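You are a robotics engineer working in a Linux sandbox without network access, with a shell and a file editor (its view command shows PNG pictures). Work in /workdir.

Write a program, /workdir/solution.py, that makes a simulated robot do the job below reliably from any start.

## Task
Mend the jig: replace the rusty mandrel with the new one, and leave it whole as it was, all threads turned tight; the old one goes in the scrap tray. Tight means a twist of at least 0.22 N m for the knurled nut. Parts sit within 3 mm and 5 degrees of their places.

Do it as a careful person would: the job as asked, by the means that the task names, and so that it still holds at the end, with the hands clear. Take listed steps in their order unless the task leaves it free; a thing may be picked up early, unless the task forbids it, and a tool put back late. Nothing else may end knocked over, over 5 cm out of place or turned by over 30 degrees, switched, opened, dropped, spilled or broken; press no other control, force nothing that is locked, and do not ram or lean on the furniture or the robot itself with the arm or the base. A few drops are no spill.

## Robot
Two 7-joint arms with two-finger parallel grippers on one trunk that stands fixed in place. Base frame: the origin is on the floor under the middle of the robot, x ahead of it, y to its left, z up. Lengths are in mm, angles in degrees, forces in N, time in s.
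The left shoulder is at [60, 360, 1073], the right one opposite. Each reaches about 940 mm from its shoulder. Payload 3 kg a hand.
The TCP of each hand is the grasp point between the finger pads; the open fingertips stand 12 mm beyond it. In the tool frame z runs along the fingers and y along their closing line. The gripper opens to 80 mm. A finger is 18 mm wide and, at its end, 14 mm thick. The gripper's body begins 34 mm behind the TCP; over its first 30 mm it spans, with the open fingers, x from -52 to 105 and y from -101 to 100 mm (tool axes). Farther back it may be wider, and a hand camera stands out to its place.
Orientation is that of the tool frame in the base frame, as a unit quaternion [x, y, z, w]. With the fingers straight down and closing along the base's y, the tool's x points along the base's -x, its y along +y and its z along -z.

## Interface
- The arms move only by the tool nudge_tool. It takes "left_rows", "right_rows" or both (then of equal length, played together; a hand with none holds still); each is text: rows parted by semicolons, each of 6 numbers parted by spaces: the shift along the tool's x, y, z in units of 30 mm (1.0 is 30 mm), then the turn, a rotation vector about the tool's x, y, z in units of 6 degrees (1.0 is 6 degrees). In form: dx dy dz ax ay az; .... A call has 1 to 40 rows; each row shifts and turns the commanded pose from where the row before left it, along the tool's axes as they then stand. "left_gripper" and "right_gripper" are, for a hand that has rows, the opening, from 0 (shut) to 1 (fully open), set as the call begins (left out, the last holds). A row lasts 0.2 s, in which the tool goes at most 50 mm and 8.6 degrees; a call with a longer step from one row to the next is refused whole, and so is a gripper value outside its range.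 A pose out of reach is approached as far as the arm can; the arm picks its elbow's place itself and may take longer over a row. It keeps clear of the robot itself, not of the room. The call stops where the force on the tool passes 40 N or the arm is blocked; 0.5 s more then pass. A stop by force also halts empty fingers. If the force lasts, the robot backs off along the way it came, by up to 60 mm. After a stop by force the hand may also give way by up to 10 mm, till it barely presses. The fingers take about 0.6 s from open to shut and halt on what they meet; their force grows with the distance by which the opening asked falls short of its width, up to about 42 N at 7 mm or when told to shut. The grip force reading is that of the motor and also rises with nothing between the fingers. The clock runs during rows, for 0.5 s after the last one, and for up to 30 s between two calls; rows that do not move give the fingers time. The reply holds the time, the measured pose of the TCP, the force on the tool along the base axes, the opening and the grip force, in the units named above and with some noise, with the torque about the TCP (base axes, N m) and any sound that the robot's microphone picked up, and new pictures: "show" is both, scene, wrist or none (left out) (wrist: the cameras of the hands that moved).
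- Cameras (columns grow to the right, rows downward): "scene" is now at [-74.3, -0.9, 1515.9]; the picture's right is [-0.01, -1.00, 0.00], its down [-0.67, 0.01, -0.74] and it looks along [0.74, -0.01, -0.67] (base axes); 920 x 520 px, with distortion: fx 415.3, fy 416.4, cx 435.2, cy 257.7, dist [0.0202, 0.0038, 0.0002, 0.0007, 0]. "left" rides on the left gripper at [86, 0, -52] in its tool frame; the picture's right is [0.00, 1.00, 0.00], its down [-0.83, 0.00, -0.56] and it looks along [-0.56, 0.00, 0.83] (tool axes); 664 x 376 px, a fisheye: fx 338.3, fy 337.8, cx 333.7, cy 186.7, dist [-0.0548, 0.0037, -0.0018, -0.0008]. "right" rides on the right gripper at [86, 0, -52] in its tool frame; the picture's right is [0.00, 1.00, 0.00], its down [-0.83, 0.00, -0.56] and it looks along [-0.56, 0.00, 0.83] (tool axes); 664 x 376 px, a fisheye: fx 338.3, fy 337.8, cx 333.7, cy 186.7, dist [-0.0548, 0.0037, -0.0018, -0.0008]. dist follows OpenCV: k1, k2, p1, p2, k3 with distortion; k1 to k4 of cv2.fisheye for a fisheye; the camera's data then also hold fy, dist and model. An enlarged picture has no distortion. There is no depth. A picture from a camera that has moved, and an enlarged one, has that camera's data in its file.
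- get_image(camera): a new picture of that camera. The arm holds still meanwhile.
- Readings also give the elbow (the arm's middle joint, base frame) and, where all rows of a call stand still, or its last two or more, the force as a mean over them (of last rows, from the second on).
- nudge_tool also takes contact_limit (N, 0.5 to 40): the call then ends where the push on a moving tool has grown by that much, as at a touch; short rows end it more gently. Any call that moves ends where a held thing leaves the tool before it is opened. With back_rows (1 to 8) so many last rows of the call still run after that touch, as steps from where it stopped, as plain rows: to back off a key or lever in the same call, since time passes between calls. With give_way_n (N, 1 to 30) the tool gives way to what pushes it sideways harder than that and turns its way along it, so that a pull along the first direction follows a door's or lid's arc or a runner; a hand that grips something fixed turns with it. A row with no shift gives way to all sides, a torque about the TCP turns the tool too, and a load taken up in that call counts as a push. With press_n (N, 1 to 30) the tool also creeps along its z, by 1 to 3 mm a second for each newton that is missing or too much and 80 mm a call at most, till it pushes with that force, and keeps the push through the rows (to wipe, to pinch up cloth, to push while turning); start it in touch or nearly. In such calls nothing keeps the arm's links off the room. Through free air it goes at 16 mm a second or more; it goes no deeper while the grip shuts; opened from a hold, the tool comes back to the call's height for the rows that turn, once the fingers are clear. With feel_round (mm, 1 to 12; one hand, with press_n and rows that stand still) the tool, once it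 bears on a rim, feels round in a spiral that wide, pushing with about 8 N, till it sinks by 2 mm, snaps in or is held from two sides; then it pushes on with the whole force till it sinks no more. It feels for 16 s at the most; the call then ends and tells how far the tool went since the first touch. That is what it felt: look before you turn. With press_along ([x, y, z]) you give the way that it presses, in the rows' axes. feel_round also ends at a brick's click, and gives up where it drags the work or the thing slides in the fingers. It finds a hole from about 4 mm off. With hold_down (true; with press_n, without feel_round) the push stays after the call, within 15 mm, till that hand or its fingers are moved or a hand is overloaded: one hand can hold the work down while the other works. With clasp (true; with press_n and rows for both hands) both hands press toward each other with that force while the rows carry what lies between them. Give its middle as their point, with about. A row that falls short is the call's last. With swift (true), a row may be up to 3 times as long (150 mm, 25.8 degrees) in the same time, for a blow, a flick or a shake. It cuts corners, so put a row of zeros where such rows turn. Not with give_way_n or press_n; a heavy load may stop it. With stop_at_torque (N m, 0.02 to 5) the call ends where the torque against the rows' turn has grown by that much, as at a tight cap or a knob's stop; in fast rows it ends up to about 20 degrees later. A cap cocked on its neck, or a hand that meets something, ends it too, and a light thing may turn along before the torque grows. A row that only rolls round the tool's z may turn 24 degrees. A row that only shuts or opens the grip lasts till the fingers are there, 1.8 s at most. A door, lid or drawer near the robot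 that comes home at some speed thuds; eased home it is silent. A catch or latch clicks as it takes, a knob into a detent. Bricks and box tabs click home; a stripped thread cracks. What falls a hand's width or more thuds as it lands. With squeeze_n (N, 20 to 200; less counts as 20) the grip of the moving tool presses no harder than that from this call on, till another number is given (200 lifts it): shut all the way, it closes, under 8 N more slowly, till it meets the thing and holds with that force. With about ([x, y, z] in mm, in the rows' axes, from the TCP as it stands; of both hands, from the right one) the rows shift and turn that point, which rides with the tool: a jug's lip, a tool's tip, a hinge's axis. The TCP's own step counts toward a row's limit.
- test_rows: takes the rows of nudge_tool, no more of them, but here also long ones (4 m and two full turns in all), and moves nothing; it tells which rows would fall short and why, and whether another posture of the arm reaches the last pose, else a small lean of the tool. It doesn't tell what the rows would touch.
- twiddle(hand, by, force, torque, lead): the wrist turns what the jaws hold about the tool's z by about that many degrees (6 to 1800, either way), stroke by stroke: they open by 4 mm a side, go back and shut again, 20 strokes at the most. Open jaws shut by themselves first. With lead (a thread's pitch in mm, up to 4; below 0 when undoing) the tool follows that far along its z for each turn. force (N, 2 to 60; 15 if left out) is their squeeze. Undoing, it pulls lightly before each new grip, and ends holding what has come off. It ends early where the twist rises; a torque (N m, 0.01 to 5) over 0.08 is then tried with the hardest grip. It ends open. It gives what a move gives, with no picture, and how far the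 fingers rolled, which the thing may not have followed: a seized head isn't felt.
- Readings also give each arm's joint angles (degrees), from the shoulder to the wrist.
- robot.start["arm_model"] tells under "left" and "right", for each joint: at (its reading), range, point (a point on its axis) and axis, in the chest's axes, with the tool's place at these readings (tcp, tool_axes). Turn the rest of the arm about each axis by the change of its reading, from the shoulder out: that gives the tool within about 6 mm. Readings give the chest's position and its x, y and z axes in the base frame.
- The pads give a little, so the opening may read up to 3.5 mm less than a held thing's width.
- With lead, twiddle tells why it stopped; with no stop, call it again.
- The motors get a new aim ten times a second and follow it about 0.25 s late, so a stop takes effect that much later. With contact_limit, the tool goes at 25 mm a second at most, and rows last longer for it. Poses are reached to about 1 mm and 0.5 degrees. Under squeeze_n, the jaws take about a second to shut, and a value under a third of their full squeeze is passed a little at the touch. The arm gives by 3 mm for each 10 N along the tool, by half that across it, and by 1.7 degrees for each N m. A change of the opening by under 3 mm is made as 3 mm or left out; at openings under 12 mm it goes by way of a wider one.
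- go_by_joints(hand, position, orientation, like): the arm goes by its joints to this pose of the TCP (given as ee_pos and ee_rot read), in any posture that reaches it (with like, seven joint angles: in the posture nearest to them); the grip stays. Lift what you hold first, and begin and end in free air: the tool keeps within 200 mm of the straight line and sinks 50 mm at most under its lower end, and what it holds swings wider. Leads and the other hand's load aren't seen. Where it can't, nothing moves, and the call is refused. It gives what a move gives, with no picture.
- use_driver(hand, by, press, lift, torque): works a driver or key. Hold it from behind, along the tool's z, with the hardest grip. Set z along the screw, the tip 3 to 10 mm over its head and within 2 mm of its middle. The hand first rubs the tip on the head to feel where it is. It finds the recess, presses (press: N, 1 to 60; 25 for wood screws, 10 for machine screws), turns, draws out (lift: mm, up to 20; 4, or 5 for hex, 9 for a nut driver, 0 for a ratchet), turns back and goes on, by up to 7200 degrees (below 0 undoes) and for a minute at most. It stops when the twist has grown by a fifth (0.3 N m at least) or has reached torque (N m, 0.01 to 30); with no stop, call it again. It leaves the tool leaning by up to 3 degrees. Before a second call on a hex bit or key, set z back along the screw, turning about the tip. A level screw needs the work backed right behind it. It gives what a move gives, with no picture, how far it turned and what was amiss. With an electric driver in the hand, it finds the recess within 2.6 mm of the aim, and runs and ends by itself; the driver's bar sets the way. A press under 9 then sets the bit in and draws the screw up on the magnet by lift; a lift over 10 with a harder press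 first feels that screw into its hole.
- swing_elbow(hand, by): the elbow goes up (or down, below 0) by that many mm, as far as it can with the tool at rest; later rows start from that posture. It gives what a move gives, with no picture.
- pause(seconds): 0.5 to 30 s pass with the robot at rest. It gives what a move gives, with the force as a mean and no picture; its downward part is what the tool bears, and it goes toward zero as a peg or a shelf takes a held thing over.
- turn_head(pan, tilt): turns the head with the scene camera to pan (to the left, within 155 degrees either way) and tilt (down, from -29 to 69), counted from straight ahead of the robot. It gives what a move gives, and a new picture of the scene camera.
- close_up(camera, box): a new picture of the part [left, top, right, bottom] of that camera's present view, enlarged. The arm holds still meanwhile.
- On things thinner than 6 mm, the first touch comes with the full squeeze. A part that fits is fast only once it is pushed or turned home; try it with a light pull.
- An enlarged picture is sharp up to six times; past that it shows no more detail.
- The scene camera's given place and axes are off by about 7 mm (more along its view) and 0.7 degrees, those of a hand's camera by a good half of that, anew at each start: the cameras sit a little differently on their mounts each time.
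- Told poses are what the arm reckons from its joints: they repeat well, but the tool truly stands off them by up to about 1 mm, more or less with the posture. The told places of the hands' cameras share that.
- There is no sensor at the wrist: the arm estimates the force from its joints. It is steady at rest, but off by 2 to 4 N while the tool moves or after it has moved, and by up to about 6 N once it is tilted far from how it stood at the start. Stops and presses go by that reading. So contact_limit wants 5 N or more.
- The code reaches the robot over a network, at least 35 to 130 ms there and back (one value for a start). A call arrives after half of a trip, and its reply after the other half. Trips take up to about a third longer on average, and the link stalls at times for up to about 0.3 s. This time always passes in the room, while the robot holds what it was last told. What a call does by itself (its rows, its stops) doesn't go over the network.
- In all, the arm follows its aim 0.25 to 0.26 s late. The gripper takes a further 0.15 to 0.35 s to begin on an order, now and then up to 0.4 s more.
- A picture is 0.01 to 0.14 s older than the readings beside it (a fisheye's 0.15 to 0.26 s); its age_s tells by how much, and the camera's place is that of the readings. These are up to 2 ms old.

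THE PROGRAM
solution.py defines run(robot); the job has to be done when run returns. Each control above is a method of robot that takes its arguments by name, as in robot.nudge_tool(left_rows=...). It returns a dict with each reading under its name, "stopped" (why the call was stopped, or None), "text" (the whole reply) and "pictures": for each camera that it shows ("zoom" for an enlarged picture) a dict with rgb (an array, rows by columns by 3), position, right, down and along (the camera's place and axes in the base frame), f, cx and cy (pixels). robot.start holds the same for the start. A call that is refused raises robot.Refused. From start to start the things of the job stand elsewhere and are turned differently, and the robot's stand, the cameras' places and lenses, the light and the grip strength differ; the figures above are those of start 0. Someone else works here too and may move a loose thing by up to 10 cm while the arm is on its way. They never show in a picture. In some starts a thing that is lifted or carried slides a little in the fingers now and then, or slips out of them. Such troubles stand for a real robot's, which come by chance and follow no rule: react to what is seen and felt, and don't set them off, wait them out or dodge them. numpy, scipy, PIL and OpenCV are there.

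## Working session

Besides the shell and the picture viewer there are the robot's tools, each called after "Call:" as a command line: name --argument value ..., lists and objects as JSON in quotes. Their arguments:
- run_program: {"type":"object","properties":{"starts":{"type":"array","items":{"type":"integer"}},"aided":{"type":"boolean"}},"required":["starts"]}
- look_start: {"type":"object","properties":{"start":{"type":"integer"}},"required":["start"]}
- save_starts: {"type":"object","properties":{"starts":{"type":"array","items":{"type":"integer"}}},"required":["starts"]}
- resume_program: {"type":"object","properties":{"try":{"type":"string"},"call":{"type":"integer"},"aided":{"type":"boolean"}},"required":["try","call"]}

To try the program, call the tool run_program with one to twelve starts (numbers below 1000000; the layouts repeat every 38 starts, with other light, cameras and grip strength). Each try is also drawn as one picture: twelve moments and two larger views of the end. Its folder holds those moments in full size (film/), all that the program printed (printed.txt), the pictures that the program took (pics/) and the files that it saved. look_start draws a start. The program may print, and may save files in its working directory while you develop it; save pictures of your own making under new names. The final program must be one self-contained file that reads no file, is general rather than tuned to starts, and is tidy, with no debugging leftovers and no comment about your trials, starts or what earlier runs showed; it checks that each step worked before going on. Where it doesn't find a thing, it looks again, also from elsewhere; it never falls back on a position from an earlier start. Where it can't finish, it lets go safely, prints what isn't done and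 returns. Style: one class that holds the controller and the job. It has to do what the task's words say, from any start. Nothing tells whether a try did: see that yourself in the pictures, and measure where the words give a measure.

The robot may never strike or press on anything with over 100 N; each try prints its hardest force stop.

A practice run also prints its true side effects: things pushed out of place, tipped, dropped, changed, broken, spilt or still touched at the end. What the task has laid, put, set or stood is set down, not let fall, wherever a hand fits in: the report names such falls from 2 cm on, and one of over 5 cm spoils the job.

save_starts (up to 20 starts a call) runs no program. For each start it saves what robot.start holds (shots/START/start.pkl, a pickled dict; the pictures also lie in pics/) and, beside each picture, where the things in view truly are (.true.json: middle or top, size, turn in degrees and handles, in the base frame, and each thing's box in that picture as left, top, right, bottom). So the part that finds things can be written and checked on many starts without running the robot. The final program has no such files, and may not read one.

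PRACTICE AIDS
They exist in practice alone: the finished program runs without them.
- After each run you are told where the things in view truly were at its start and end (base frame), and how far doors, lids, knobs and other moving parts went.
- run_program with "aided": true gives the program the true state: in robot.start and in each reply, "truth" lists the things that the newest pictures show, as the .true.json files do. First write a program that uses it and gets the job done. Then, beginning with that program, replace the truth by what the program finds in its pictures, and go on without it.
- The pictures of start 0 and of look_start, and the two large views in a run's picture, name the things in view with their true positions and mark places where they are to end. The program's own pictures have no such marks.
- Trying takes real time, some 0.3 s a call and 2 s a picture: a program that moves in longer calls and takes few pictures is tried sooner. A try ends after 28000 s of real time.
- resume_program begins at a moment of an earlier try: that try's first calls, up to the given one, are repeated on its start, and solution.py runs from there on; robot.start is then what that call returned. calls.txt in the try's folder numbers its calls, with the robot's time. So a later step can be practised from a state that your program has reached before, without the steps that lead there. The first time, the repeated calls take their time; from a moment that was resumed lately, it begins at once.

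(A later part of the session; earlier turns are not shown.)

View /workdir/dev/m.png

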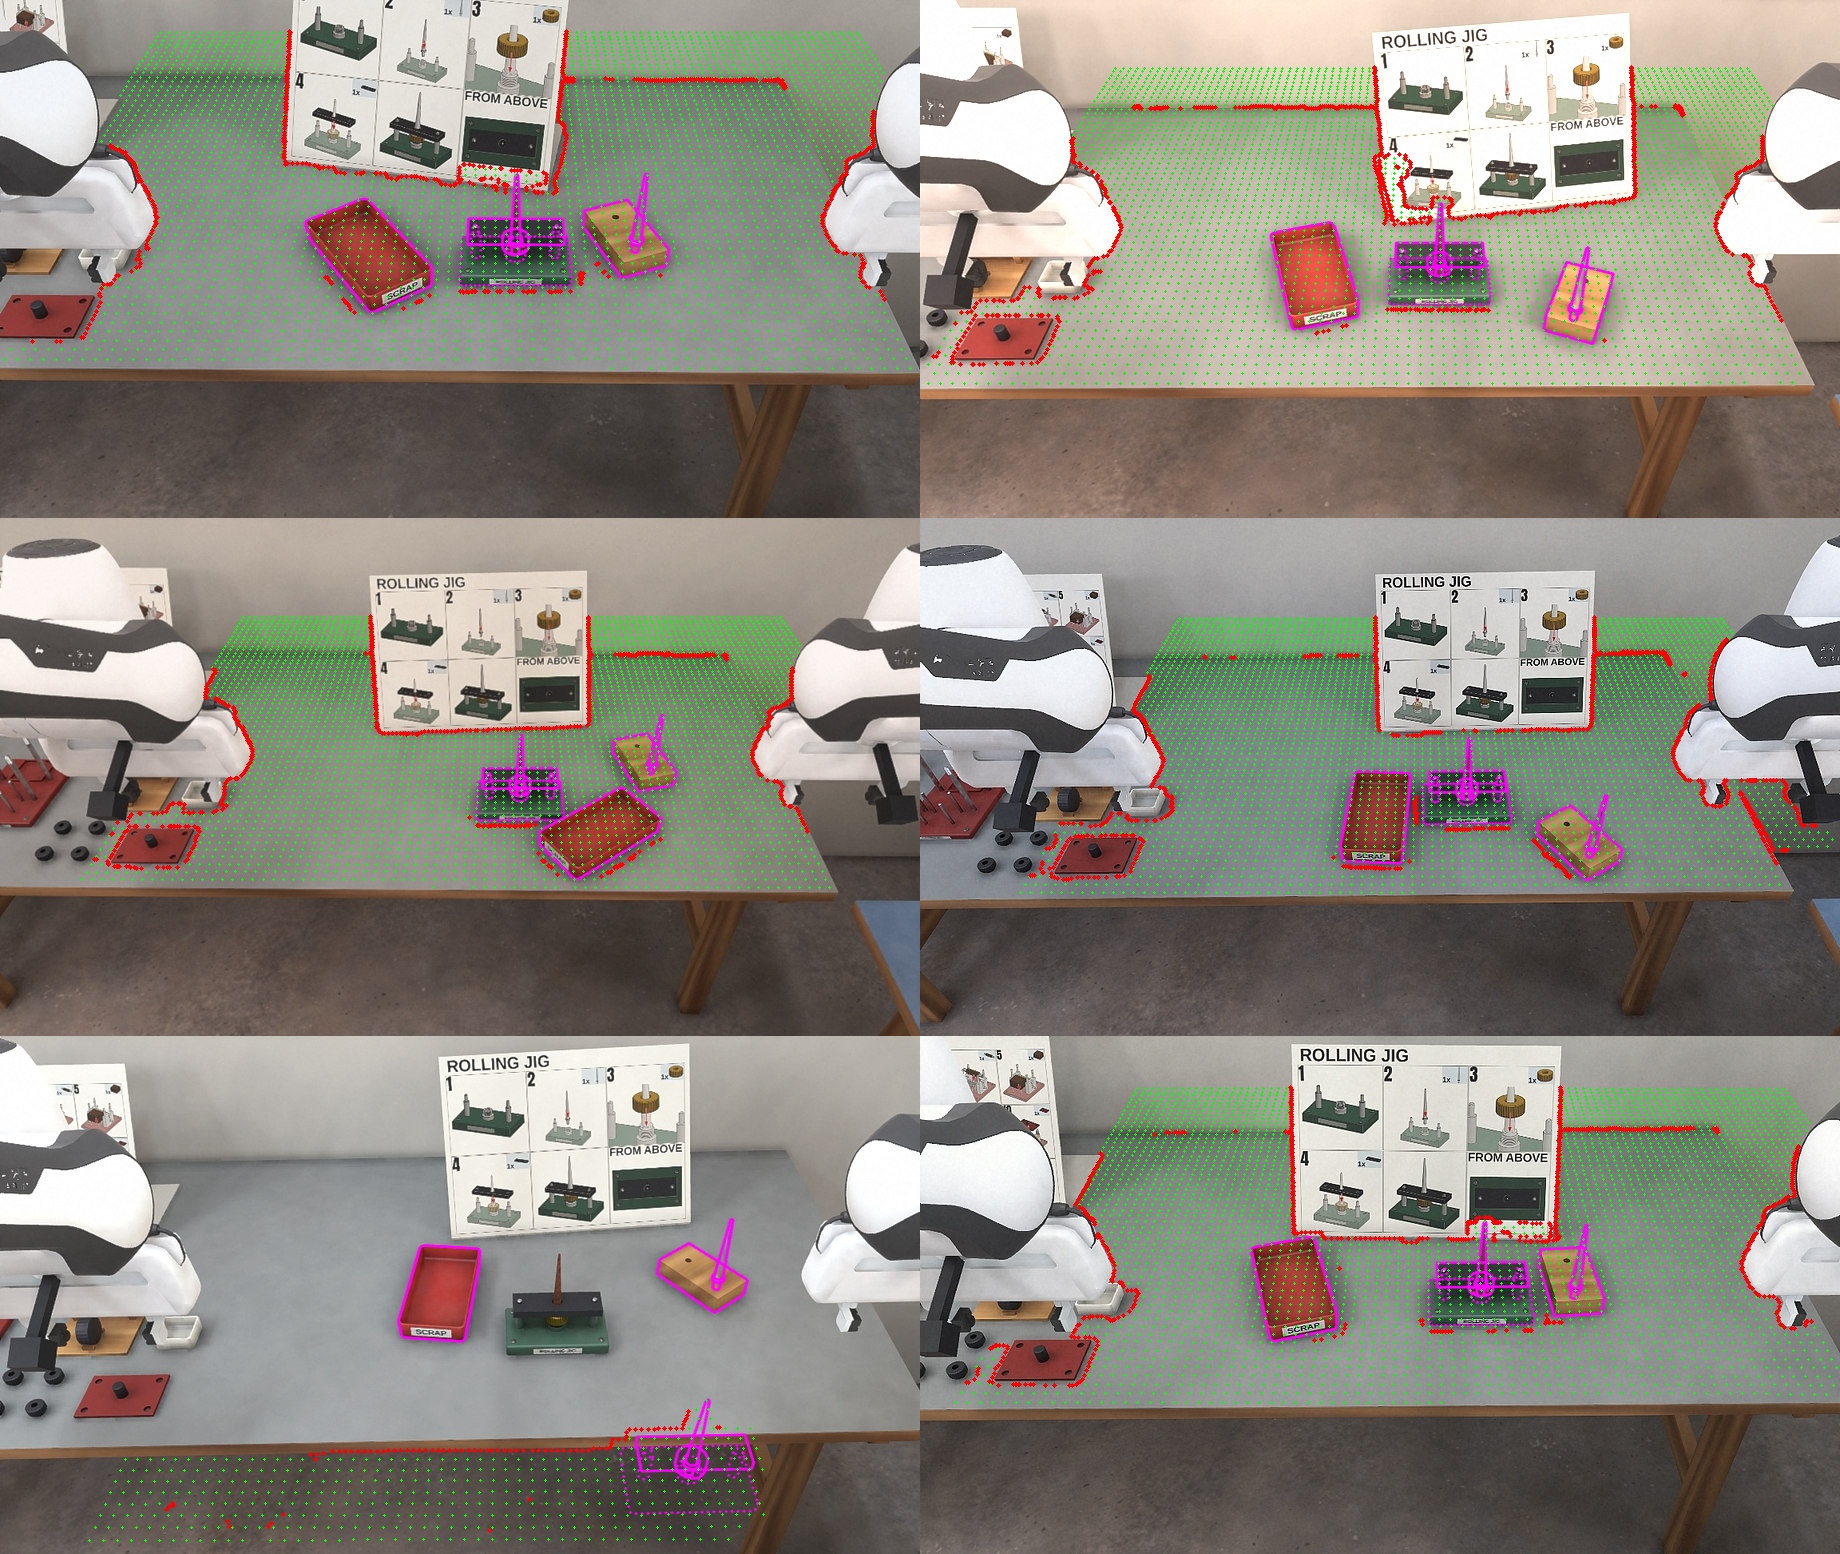

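```bash
cd /workdir && ls -la . src dev && cat src/a_geometry.py
```

```text
.:
total 40
drwxr-xr-x  8 agent agent 4096 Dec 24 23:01 .
drwxr-xr-x 22 root  root  4096 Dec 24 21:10 ..
drwxr-xr-x  2 agent agent 4096 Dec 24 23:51 dev
drwxr-xr-x  2 agent agent 4096 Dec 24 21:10 pics
drwxr-xr-x 52 agent agent 4096 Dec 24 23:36 runs
drwxr-xr-x 40 agent agent 4096 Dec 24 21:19 shots
-rw-r--r--  1 agent agent 7585 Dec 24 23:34 solution.py
drwxr-xr-x  2 agent agent 4096 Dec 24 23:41 src
drwxr-xr-x  3 agent agent 4096 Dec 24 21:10 start0

dev:
total 10016
drwxr-xr-x 2 agent agent    4096 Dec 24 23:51 .
drwxr-xr-x 8 agent agent    4096 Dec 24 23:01 ..
-rw-r--r-- 1 agent agent    5428 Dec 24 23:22 dims.py
-rw-r--r-- 1 agent agent    1660 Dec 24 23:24 dims2.py
-rw-r--r-- 1 agent agent    1687 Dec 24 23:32 dims3.py
-rw-r--r-- 1 agent agent    1866 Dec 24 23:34 dims4.py
-rw-r--r-- 1 agent agent     885 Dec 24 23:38 dims5.py
-rw-r--r-- 1 agent agent    1160 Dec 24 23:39 dims6.py
-rw-r--r-- 1 agent agent    1609 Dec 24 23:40 dims7.py
-rw-r--r-- 1 agent agent     683 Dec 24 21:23 e1.py
-rw-r--r-- 1 agent agent    1833 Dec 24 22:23 e10.py
-rw-r--r-- 1 agent agent    2550 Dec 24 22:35 e11.py
-rw-r--r-- 1 agent agent     845 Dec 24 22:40 e12.py
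-rw-r--r-- 1 agent agent    1531 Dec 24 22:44 e13.py
-rw-r--r-- 1 agent agent     938 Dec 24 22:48 e14.py
-rw-r--r-- 1 agent agent    1834 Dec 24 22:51 e15.py
-rw-r--r-- 1 agent agent    1875 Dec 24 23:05 e16.py
-rw-r--r-- 1 agent agent     724 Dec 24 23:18 e17.py
-rw-r--r-- 1 agent agent    1457 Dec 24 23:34 e18.py
-rw-r--r-- 1 agent agent     866 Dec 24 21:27 e2.py
-rw-r--r-- 1 agent agent     788 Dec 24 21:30 e3.py
-rw-r--r-- 1 agent agent     861 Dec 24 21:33 e4.py
-rw-r--r-- 1 agent agent    1390 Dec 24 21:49 e5.py
-rw-r--r-- 1 agent agent     842 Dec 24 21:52 e6.py
-rw-r--r-- 1 agent agent    1545 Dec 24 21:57 e7.py
-rw-r--r-- 1 agent agent    1101 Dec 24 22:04 e8.py
-rw-r--r-- 1 agent agent    1407 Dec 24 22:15 e9.py
-rw-r--r-- 1 agent agent     583 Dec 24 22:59 edge.py
-rw-r--r-- 1 agent agent    1145 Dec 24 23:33 f1.py
-rw-r--r-- 1 agent agent     758 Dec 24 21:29 k1.py
-rw-r--r-- 1 agent agent     787 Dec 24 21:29 k2.py
-rw-r--r-- 1 agent agent     794 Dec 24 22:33 k3.py
-rw-r--r-- 1 agent agent     807 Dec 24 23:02 k4.py
-rw-r--r-- 1 agent agent    1353 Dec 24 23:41 k5.py
-rw-r--r-- 1 agent agent     684 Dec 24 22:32 lay.py
-rw-r--r-- 1 agent agent    6128 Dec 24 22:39 lib.py
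-rw-r--r-- 1 agent agent 4080239 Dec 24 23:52 m.png
-rw-r--r-- 1 agent agent 2058201 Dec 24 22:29 m1.png
-rw-r--r-- 1 agent agent 3933839 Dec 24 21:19 m2.png
-rwxr-xr-x 1 agent agent     133 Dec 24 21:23 mk.sh
-rw-r--r-- 1 agent agent     667 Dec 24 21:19 montage.py
-rw-r--r-- 1 agent agent    1421 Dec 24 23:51 s1.py
-rw-r--r-- 1 agent agent     530 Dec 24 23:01 v1.py
-rw-r--r-- 1 agent agent     926 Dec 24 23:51 vt.py

src:
total 36
drwxr-xr-x 2 agent agent  4096 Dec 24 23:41 .
drwxr-xr-x 8 agent agent  4096 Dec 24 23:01 ..
-rw-r--r-- 1 agent agent  9333 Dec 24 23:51 a_geometry.py
-rw-r--r-- 1 agent agent 10723 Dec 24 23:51 b_vision.py
-rw-r--r-- 1 agent agent  2332 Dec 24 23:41 c_arm.py
"""Mends the rolling jig: the rusty mandrel goes in the scrap tray, the new one in its place.

Things are found by fitting their outlines to the pictures. Grips, free places on the bench and
ways are chosen with models of the arms and hands. Lengths are in mm and angles in degrees; a
pose is a 4 x 4 matrix in the base frame.
"""
import itertools
from collections import namedtuple

import cv2
import numpy as np
from scipy.spatial import ConvexHull, cKDTree
from scipy.spatial.transform import Rotation

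# ---------------------------------------------------------------------------------- geometry

X, Y, Z = np.eye(3)


def unit(vector):
    return np.asarray(vector, float) / np.linalg.norm(vector)


def turn(vector):
    """The rotation matrix of a rotation vector."""
    return cv2.Rodrigues(np.radians(np.asarray(vector, float)))[0]


def turn_vector(rotation):
    return Rotation.from_matrix(rotation).as_rotvec(degrees=True)


def pose(position=(0, 0, 0), rotation=np.eye(3)):
    result = np.eye(4)
    result[:3, :3], result[:3, 3] = rotation, position
    return result


def turned(vector):
    return pose(rotation=turn(vector))


def apply(place, points):
    return np.asarray(points, float) @ place[:3, :3].T + place[:3, 3]


def shifted(place, shift, by=(0, 0, 0)):
    """The pose, shifted and turned about its own origin, both along the base axes."""
    return pose(place[:3, 3] + shift, turn(by) @ place[:3, :3])


def offset(start, end):
    """The shift and the turn that lead from one pose to another."""
    return end[:3, 3] - start[:3, 3], turn_vector(end[:3, :3] @ start[:3, :3].T)


def apart(start, end):
    """The distance and the angle between two poses."""
    return np.linalg.norm(offset(start, end), axis=1)


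def nearest(places, place):
    return min(places, key=lambda other: apart(place, other)[1])


def heading(azimuth):
    return turn(azimuth * Z) @ X


def level(place):
    """The pose without its tilt."""
    return pose(place[:3, 3], turn(np.degrees(np.arctan2(place[1, 0], place[0, 0])) * Z))


def pointing(azimuth, dip):
    """Tool axes with the fingers dipped along a heading and the camera on top or ahead."""
    return turn(azimuth * Z) @ turn(dip * Y) @ np.column_stack([Z, -Y, X])


def line(start, end, mm, degrees=8.0):
    """Poses that lead evenly from one pose to another, without the first."""
    shift, by = offset(start, end)
    count = int(np.ceil(max(np.linalg.norm(shift) / mm, np.linalg.norm(by) / degrees, 1)))
    return [shifted(start, shift * k / count, by * k / count) for k in range(1, count + 1)]


def through(corners, mm, degrees=8.0):
    return [place for a, b in zip(corners, corners[1:]) for place in line(a, b, mm, degrees)]


def rows_of(way):
    """The text of the rows that lead from the first pose through the others."""
    steps = [np.linalg.inv(a) @ b for a, b in zip(way, way[1:])]
    rows = [np.r_[step[:3, 3] / 30, turn_vector(step[:3, :3]) / 6] for step in steps]
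    return ";".join(" ".join(f"{value:.5f}" for value in row) for row in rows)


def doubt_of(mm, height, tilt, yaw):
    """The covariance of a shift and a turn."""
    return np.diag(np.square([mm, mm, height, tilt, tilt, yaw]))


# ------------------------------------------------------------------------------------ shapes

# A shape is a list of convex pieces. A hue weighs log RGB so that the piece stands out;
# steel has none, and any edge counts for it.
Piece = namedtuple("Piece", "points planes hue")
GREEN, RED, RUST = (-1.6, 1.6, 0), (1, -1, 0), (1.6, -1.6, 0)
WOOD, BRASS, STEEL = (1.2, 0, -1.2), (0.4, 0.4, -0.8), (0, 0, 0)
BLACK, WHITE = (-0.4, -0.4, -0.4), (0.4, 0.4, 0.4)


def piece(hue, points):
    points = np.unique(np.round(points, 4), axis=0)
    return Piece(points, np.unique(ConvexHull(points).equations.round(5), axis=0), hue)


def box(hue, x, y, z):
    return piece(hue, list(itertools.product(x, y, z)))


def lathe(hue, *profile, y=0.0):
    """A round piece about z, from pairs of height and radius."""
    ring = np.array([heading(azimuth) for azimuth in range(0, 360, 12)])
    return piece(hue, np.vstack([ring * radius + (0, y, z) for z, radius in profile]))


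def slab(hue, length, width, corner, *profile):
    """A block with round corners, from pairs of height and how far its side stands back there."""
    points = []
    for quarter, signs in enumerate([(1, 1, 0), (-1, 1, 0), (-1, -1, 0), (1, -1, 0)]):
        centre = np.multiply(signs, (length / 2 - corner, width / 2 - corner, 0))
        points += [centre + (corner - back) * heading(90 * quarter + azimuth) + z * Z
                   for azimuth in (0, 30, 60, 90) for z, back in profile]
    return piece(hue, points)


def placed(shape, place):
    """The pieces of a shape, moved to a pose."""
    back = np.linalg.inv(place)
    return [Piece(apply(place, part.points), part.planes @ back, part.hue) for part in shape]


def skin(shape):
    """Points all over a shape's surface, at most 6 mm apart."""
    points = []
    for part in shape:
        limits = zip(part.points.min(axis=0), part.points.max(axis=0))
        ticks = [np.linspace(a, b, 2 * int(np.ceil((b - a) / 12)) + 1) for a, b in limits]
        grid = np.stack(np.meshgrid(*ticks), -1).reshape(-1, 3)
        depth = (grid @ part.planes[:, :3].T + part.planes[:, 3]).max(axis=1)
        points += [grid[(depth < 0.5) & (depth > -4)], part.points[::3]]
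    return np.vstack(points)


def mandrel(hue):
    taper = zip(np.linspace(-43.7, 63.2, 7), np.linspace(6.8, 1.8, 7))
    return [lathe(hue, *taper, (66, 1.1)), lathe(hue, (-48, 9), (-43.7, 9)),
            lathe(hue, (-66, 5), (-48, 5))]


def pad_marks(width):
    """The dark pads and their white shells, in the tool frame."""
    return [box(hue, x, side * (width / 2 + np.array(y)), (-6.3, 9.6)) for side in (1, -1)
            for hue, x, y in [(BLACK, (-7, 9.3), (-0.2, 9.5)), (WHITE, (8.3, 9.3), (9.5, 14.5))]]


def finger_cover(width, thickness):
    """What the fingers hide, with the pads counted up to that thickness."""
    arm = [(7, -6), (17, -6), (14, -34), (31, -34)]
    return [part for side in (1, -1) for part in (
        box(BLACK, (-12, 11), side * (width / 2 + np.array([-1.5, thickness])), (-6, 11)),
        piece(WHITE, [(x, side * (width / 2 + y), z) for x in (-12, 11) for y, z in arm]))]


# The jig, the holder and the tray have their origins on the bench, the parts in their middles.
# The jig's x points away from the robot and its y along the row of posts.
SHAPES = {
    "jig": [slab(GREEN, 84.3, 150, 3.7, (0, 3.6), (1, 1), (3.6, 0), (16.4, 0), (19, 1), (20, 3.6)),
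            lathe(STEEL, (20, 14), (29.5, 14)), lathe(STEEL, (29.5, 9.9), (42.2, 9.9)),
            *[lathe(STEEL, (20, 6.5), (56, 6.5), y=y) for y in (-54, 54)],
            *[lathe(STEEL, (56, 3.45), (71, 3.45), (72, 2.45), y=y) for y in (-54, 54)]],
    "holder": [box(WOOD, (-60, 60), (-35, 35), (0, 30))],
    "tray": [slab(RED, 190.3, 100.3, 8.2, (0, 2), (28, 0))],
    "rest": [box(BLACK, (-20, 20), (-64, 64), (-6, 6))],
    "nut": [lathe(BRASS, (-8, 17.7), (8, 17.7))],
    "old": mandrel(RUST),
    "new": mandrel(STEEL),
}
SKINS = {name: skin(shape) for name, shape in SHAPES.items()}
SKINS["tray"] = SKINS["tray"][(np.abs(SKINS["tray"]) > (88, 44, 99)).any(axis=1)
                              | (SKINS["tray"][:, 2] < 1)]
NAMES = {"jig": "jig", "holder": "mandrel holder", "tray": "scrap tray", "rest": "paper rest",
         "nut": "knurled nut", "old": "rusty mandrel", "new": "new mandrel"}
BENCH_HEIGHT = 720
HOLDER_SEATS = [pose((x, 0, 78)) for x in (-30, 30)]
TRAY_FLOOR = 4
THREAD_LENGTH = 6

LYING = pose(6 * Z, turn(93.85 * Y))
STANCES = {"jig": [pose()], "holder": [pose()], "tray": [pose()], "rest": [pose(6 * Z)],
           "nut": [pose(8 * Z), pose(17.7 * Z, turn(90 * Y))],
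           "old": [LYING, pose(66 * Z)], "new": [LYING, pose(66 * Z)]}


def grip_at(point, azimuth, dip):
    """The tool's pose with the middle of the pads at a point."""
    return pose(point, pointing(azimuth, dip)) @ pose(-3 * Z)


# seat: the height of the part's middle in the jig. widths: what the fingers read on it.
# grips: poses of the tool in the part's frame, the best first.
Part = namedtuple("Part", "seat opening widths grips")
MANDREL = Part(90, 30, (2.5, 15), [grip_at((0, 0, 8), 0, 20), grip_at((0, 0, -18), 0, 6),
                                   grip_at((0, 0, 8), 0, 0),
                                   grip_at((0, 0, -18), 0, -4) @ turned(180 * Z)])
PARTS = {
    "rest": Part(62, 60, (35, 43), [grip_at((0, 47, 6.7), 90, 112), grip_at((0, 0, 5), 90, 90),
                                    grip_at((0, 45, 5), 90, 90)]),
    "nut": Part(44, 46, (30, 38), [grip_at((-2, 0, 3), 0, 20), grip_at((-1, 0, 7), 0, 46)]),
    "old": MANDREL,
    "new": MANDREL,
}


def alike(name, place):
    """The poses in which a thing looks the same. A round part that lies has its x downward."""
    if name not in ("nut", "old", "new"):
        turns = (0 * Z, 180 * Z, 180 * Y, 180 * X)[:4 if name == "rest" else 2]
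        return [place @ turned(by) for by in turns]
    axis = place[:3, 2]
    across = unit(np.cross(axis, X if abs(axis[2]) > 0.8 else -Z))
    frame = pose(place[:3, 3], np.column_stack([np.cross(across, axis), across, axis]))
    return [frame @ turned(roll * Z) for roll in range(0, 360, 5)]
```

```bash
cd /workdir && cat src/b_vision.py src/c_arm.py
```

```text
# ------------------------------------------------------------------------------------ vision

# A picture without distortion: log RGB, the camera's pose, its focal length and its centre.
View = namedtuple("View", "image eye focal centre")
Match = namedtuple("Match", "place weights spread quality")


def eye_of(picture):
    axes = np.column_stack([picture["right"], picture["down"], picture["along"]])
    return pose(picture["position"], Rotation.from_matrix(axes).as_matrix())


def project(view, points):
    """The pixels and the depths of points."""
    local = (np.asarray(points, float) - view.eye[:3, 3]) @ view.eye[:3, :3]
    return view.focal * local[..., :2] / np.maximum(local[..., 2:], 1) + view.centre, local[..., 2]


def framed(view, pixels, margin):
    return ((pixels > margin) & (pixels < np.subtract(view.image.shape[1::-1], margin))).all(-1)


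def hidden(eye, points, pieces):
    """Which points lie in or behind one of the pieces."""
    result = np.zeros(len(points), bool)
    for blocker in pieces:
        start = blocker.planes[:, :3] @ eye + blocker.planes[:, 3] + 0.15
        rate = (points - eye) @ blocker.planes[:, :3].T
        cross = -start / np.where(np.abs(rate) < 1e-9, 1e-9, rate)
        enter = np.where(rate < 0, cross, 0).max(axis=1)
        result |= enter < np.minimum(np.where(rate >= 0, cross, 1).min(axis=1), 1)
    return result


def outline(view, pieces, blockers, count=260):
    """Visible points on the outlines of the pieces, with outward normals and hues."""
    points, normals, hues = [np.zeros((0, 3))], [np.zeros((0, 2))], [np.zeros((0, 3))]
    for part in pieces:
        corners = part.points[project(view, part.points)[1] > 15]
        if len(corners) < 4:
            continue
        pixels = project(view, corners)[0]
        order = cv2.convexHull(pixels.astype(np.float32), returnPoints=False).ravel()
        after = np.roll(order, -1)
        sides = pixels[after] - pixels[order]
        lengths = np.linalg.norm(sides, axis=1) + 1e-9
        ends = np.cumsum(lengths)
        marks = np.arange(0.5, ends[-1], 1.5)
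        side = np.searchsorted(ends, marks)
        share = ((ends[side] - marks) / lengths[side])[:, None]
        points.append(share * corners[order[side]] + (1 - share) * corners[after[side]])
        normals.append(sides[side, ::-1] * (1, -1) / lengths[side, None])
        hues.append(np.tile(part.hue, (len(side), 1)))
    points, normals, hues = np.vstack(points), np.vstack(normals), np.vstack(hues)
    keep = np.flatnonzero(framed(view, project(view, points)[0], 6))
    keep = keep[::max(1, len(keep) // count)]
    keep = keep[~hidden(view.eye[:3, 3], points[keep], [*pieces, *blockers])]
    return points[keep], normals[keep], hues[keep]


def sample(image, pixels):
    pixels = pixels.astype(np.float32)
    return cv2.remap(image, pixels[..., 0], pixels[..., 1], cv2.INTER_LINEAR,
                     borderMode=cv2.BORDER_REPLICATE)


def contrast(image, pixels, normals, hues, gap):
    """How well the step across each pixel suits an outline of that hue."""
    step = sample(image, pixels - gap * normals) - sample(image, pixels + gap * normals)
    return np.where(np.any(hues, axis=-1), (step * hues).sum(axis=-1), np.abs(step).max(axis=-1))


def motion(view, points, origin):
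    """How the points' pixels move with a shift and a turn about the origin: n x 2 x 6."""
    pixels = project(view, points)[0]
    moves = [*np.eye(3), *[np.radians(np.cross(axis, points - origin)) for axis in np.eye(3)]]
    return np.stack([project(view, points + 0.01 * move)[0] - pixels for move in moves], -1) / 0.01


def match(view, shape, guess, errors, blockers=()):
    """Fits a shape's outline to a picture.

    The columns of errors are the ways in which the guess may be off (a shift and a turn, one
    standard deviation each). The result tells how much of each was needed, what doubt remains
    about these weights, and the share of the outline that lies on an edge.
    """
    random, sharp = np.random.default_rng(0), cv2.GaussianBlur(view.image, (0, 0), 0.8)
    failed = Match(guess, np.zeros(6), np.eye(6), 0.0)

    def place_at(weights):
        return shifted(guess, *np.split(errors @ weights, 2))

    def edges_at(weights):
        place = place_at(weights)
        points, normals, hues = outline(view, placed(shape, place), blockers)
        return *project(view, points), normals, hues, motion(view, points, place[:3, 3]) @ errors

    def attempt(spreads):
        weights = np.zeros(6)
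        for spread in spreads:
            pixels, _, normals, hues, slope = edges_at(weights)
            if len(pixels) < 25:
                return failed
            tries = random.normal(0, spread, (1200, 6)) * (np.arange(1200) > 0)[:, None]
            moves = np.einsum("nij,tj->tni", slope, tries)
            blur = float(np.clip(moves.std() / 9, 0.8, 6))
            steps = contrast(cv2.GaussianBlur(view.image, (0, 0), blur), pixels + moves,
                             normals, hues, 1.2 * blur)
            oddness = 0.002 * ((weights + tries) ** 2).sum(axis=1)
            weights = weights + tries[(np.tanh(steps / 0.25).mean(axis=1) - oddness).argmax()]
        for reach in (7, 5, 3, 3):
            pixels, depths, normals, hues, slope = edges_at(weights)
            if len(pixels) < 25:
                return failed
            shifts = np.arange(-reach - 1, reach + 1.1, 0.25)[:, None]
            steps = contrast(sharp, pixels + shifts[..., None] * normals, normals, hues, 1.2)
            best = (steps * np.exp(-0.5 * (shifts / (1.5 * reach)) ** 2)).argmax(axis=0)
            misses, strengths = shifts[best, 0], steps[best, np.arange(len(best))]
            noise = np.hypot(0.35, 0.2 * view.focal / depths)
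            clear = strengths > np.where(hues.any(axis=1), 0.1, 0.04)
            rows, change = np.einsum("ni,nij->nj", normals, slope), np.zeros(6)
            for _ in range(4):
                left = (misses - rows @ change) / noise
                trust = clear * np.tanh(strengths / 0.2) / (1 + (left / 1.5) ** 2) / noise ** 2
                trust *= min(1, 50 / len(pixels))
                remaining = np.linalg.inv(rows.T @ (trust[:, None] * rows) + np.eye(6))
                change = remaining @ (rows.T @ (trust * misses) - weights)
            weights = weights + change
        return Match(place_at(weights), weights, remaining, np.mean(clear & (np.abs(left) < 2.5)))

    result = failed
    for spreads in [(1.2, 0.5, 0.2, 0.1), (0.4, 0.15), (2, 1, 0.5, 0.2, 0.1), (2, 1, 0.4, 0.15)]:
        result = max(result, attempt(spreads), key=lambda found: found.quality)
        if result.quality > 0.85:
            break
    return result


CELL = 2.0


def overhead(view, centre, half):
    """The picture, redrawn on a square of the level plane about a centre, and what it covers."""
    eye = pose(view.eye[:3, 3], np.column_stack([X, -Y, -Z]))
    corner = centre + (-half, half, 0)
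    top = View(None, eye, (eye[2, 3] - centre[2]) / CELL, np.zeros(2))
    ticks = np.arange(0, 2 * half, CELL)
    grid = corner + ticks[None, :, None] * X - ticks[:, None, None] * Y
    pixels = project(view, grid)[0]
    image = sample(cv2.GaussianBlur(view.image, (0, 0), 1), pixels)
    return top._replace(image=image, centre=-project(top, corner)[0]), grid, framed(view, pixels, 4)


def search(view, shape, stances, centre, half):
    """The likeliest poses of a shape that stands anywhere on a square of a level plane."""
    top, grid, covered = overhead(view, centre, half + 200)
    shape = [part for part in shape if part.hue == shape[0].hue]
    cells = project(top, grid)[0]
    edges = [np.tanh(contrast(top.image, cells, heading(azimuth)[:2], shape[0].hue, 1.2) / 0.25)
             .astype(np.float32) * covered for azimuth in range(0, 360, 20)]
    found = []
    for stance in stances:
        tall = np.ptp(np.vstack([part.points for part in placed(shape, stance)])[:, 2])
        reach = int(np.clip(4 * top.focal / tall, 8, 45))
        ticks = np.arange(-half, half, 2 * reach * CELL) + reach * CELL
        for x, y in itertools.product(ticks, ticks):
            place = shifted(stance, centre + (x, y, 0))
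            if not framed(view, project(view, place[:3, 3])[0], -100):
                continue
            points, normals, _ = outline(top, placed(shape, place), [], 50)
            pixels = project(top, points)[0].round().astype(int)
            if len(pixels) < 10 or not framed(top, pixels, reach + 1).all():
                continue
            sides = np.round(np.degrees(np.arctan2(*normals.T[::-1])) / 20).astype(int)
            scores = sum(edges[side][v - reach:v + reach + 1, u - reach:u + reach + 1]
                         for (u, v), side in zip(pixels, sides)) / len(pixels)
            v, u = np.subtract(np.unravel_index(scores.argmax(), scores.shape), reach)
            scale = project(top, place[:3, 3])[1] / top.focal
            found.append((scores.max(), shifted(place, scale * np.array([u, -v, 0]))))
    best = []
    for _, place in sorted(found, key=lambda item: -item[0]):
        if len(best) < 6 and all(apart(place, other)[0] > 15 or place[:3, 2] @ other[:3, 2] < 0.8
                                 for other in best):
            best.append(place)
    return best


Bench = namedtuple("Bench", "grid free walls")


def bench_map(view, centre, pieces):
    """The bare bench about a centre and under the pieces, and walls round all else on it."""
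    top, grid, covered = overhead(view, centre, 700)
    known = np.zeros(covered.shape, np.uint8)
    for part in pieces:
        hull = cv2.convexHull(project(top, part.points)[0].round().astype(np.int32))
        cv2.fillConvexPoly(known, hull, 1)
    known = cv2.dilate(known, np.ones((11, 11))) > 0
    near = covered & ~known & (np.linalg.norm(grid - centre, axis=-1) < 200)
    tint = cv2.GaussianBlur(top.image, (0, 0), 1) - np.median(top.image[near], axis=0)
    shade = tint.mean(axis=-1)
    step = cv2.morphologyEx(shade, cv2.MORPH_GRADIENT, np.ones((3, 3)))
    bare = (np.ptp(tint, axis=-1) < 0.12) & (np.abs(shade) < 0.5) & (step < 0.07)
    bare = cv2.morphologyEx(((bare | known) & covered).astype(np.uint8), cv2.MORPH_OPEN,
                            np.ones((9, 9)))
    regions = cv2.connectedComponents(bare, connectivity=4)[1]
    free = regions == regions[len(regions) // 2, len(regions) // 2]
    spanned = cv2.fillConvexPoly(bare * 0, cv2.convexHull(cv2.findNonZero(np.uint8(free))), 1)
    foreign = cv2.erode(spanned, np.ones((25, 25))) & ~free
    border = grid[(foreign & cv2.dilate(np.uint8(free), np.ones((3, 3)))) > 0][::4]
    return Bench(grid, free, np.vstack([border + z * Z for z in range(10, 260, 20)]))


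Arm = namedtuple("Arm", "at limits points axes tool")


def arm_of(start, hand):
    model = start["arm_model"][hand]
    chest = pose(start["chest position"], np.transpose(start["chest axes"]))
    axes = np.array([unit(chest[:3, :3] @ axis) for axis in model["axis"]])
    tool = pose(model["tcp"], Rotation.from_matrix(np.transpose(model["tool_axes"])).as_matrix())
    return Arm(np.array(model["at"]), np.array(model["range"]), apply(chest, model["point"]),
               axes, chest @ tool)


def forward(arm, joints):
    """The tool's poses for rows of joint angles, and how each joint shifts and turns it."""
    chain, points, axes = np.tile(np.eye(4), (len(joints), 1, 1)), [], []
    for point, axis, change in zip(arm.points, arm.axes, np.radians(joints - arm.at).T):
        points.append(chain[:, :3, :3] @ point + chain[:, :3, 3])
        axes.append(chain[:, :3, :3] @ axis)
        link = np.tile(np.eye(4), (len(joints), 1, 1))
        link[:, :3, :3] = Rotation.from_rotvec(np.outer(change, axis)).as_matrix()
        link[:, :3, 3] = point - link[:, :3, :3] @ point
        chain = chain @ link
    tools, points, axes = chain @ arm.tool, np.stack(points, 1), np.stack(axes, 1)
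    return tools, np.concatenate([np.cross(axes, tools[:, None, :3, 3] - points) / 300, axes], 2)


def inverse(arm, goal, joints, rounds):
    """Leads rows of joint angles to a pose. Also gives the degrees left to the nearest limit."""
    middle, half = arm.limits.mean(axis=1), np.ptp(arm.limits, axis=1) / 2
    for k in range(rounds + 4):
        tools, slopes = forward(arm, joints)
        turns = Rotation.from_matrix(goal[..., :3, :3] @ tools[:, :3, :3].transpose(0, 2, 1))
        miss = np.hstack([(goal[..., :3, 3] - tools[:, :3, 3]) / 300, turns.as_rotvec()])
        step = -0.25 * ((joints - middle) / half) ** 5 * (k < rounds)
        left = miss - np.einsum("nji,nj->ni", slopes, step)
        square = slopes.transpose(0, 2, 1) @ slopes + 1e-3 * np.eye(6)
        step += (slopes @ np.linalg.solve(square, left[..., None]))[..., 0]
        step /= np.maximum(1, np.abs(step).max(axis=1, keepdims=True) / 0.35)
        joints = np.clip(joints + np.degrees(step), *arm.limits.T)
    slack = (half - np.abs(joints - middle)).min(axis=1)
    return joints, np.where(np.linalg.norm(miss, axis=1) < 0.005, slack, -1)
```

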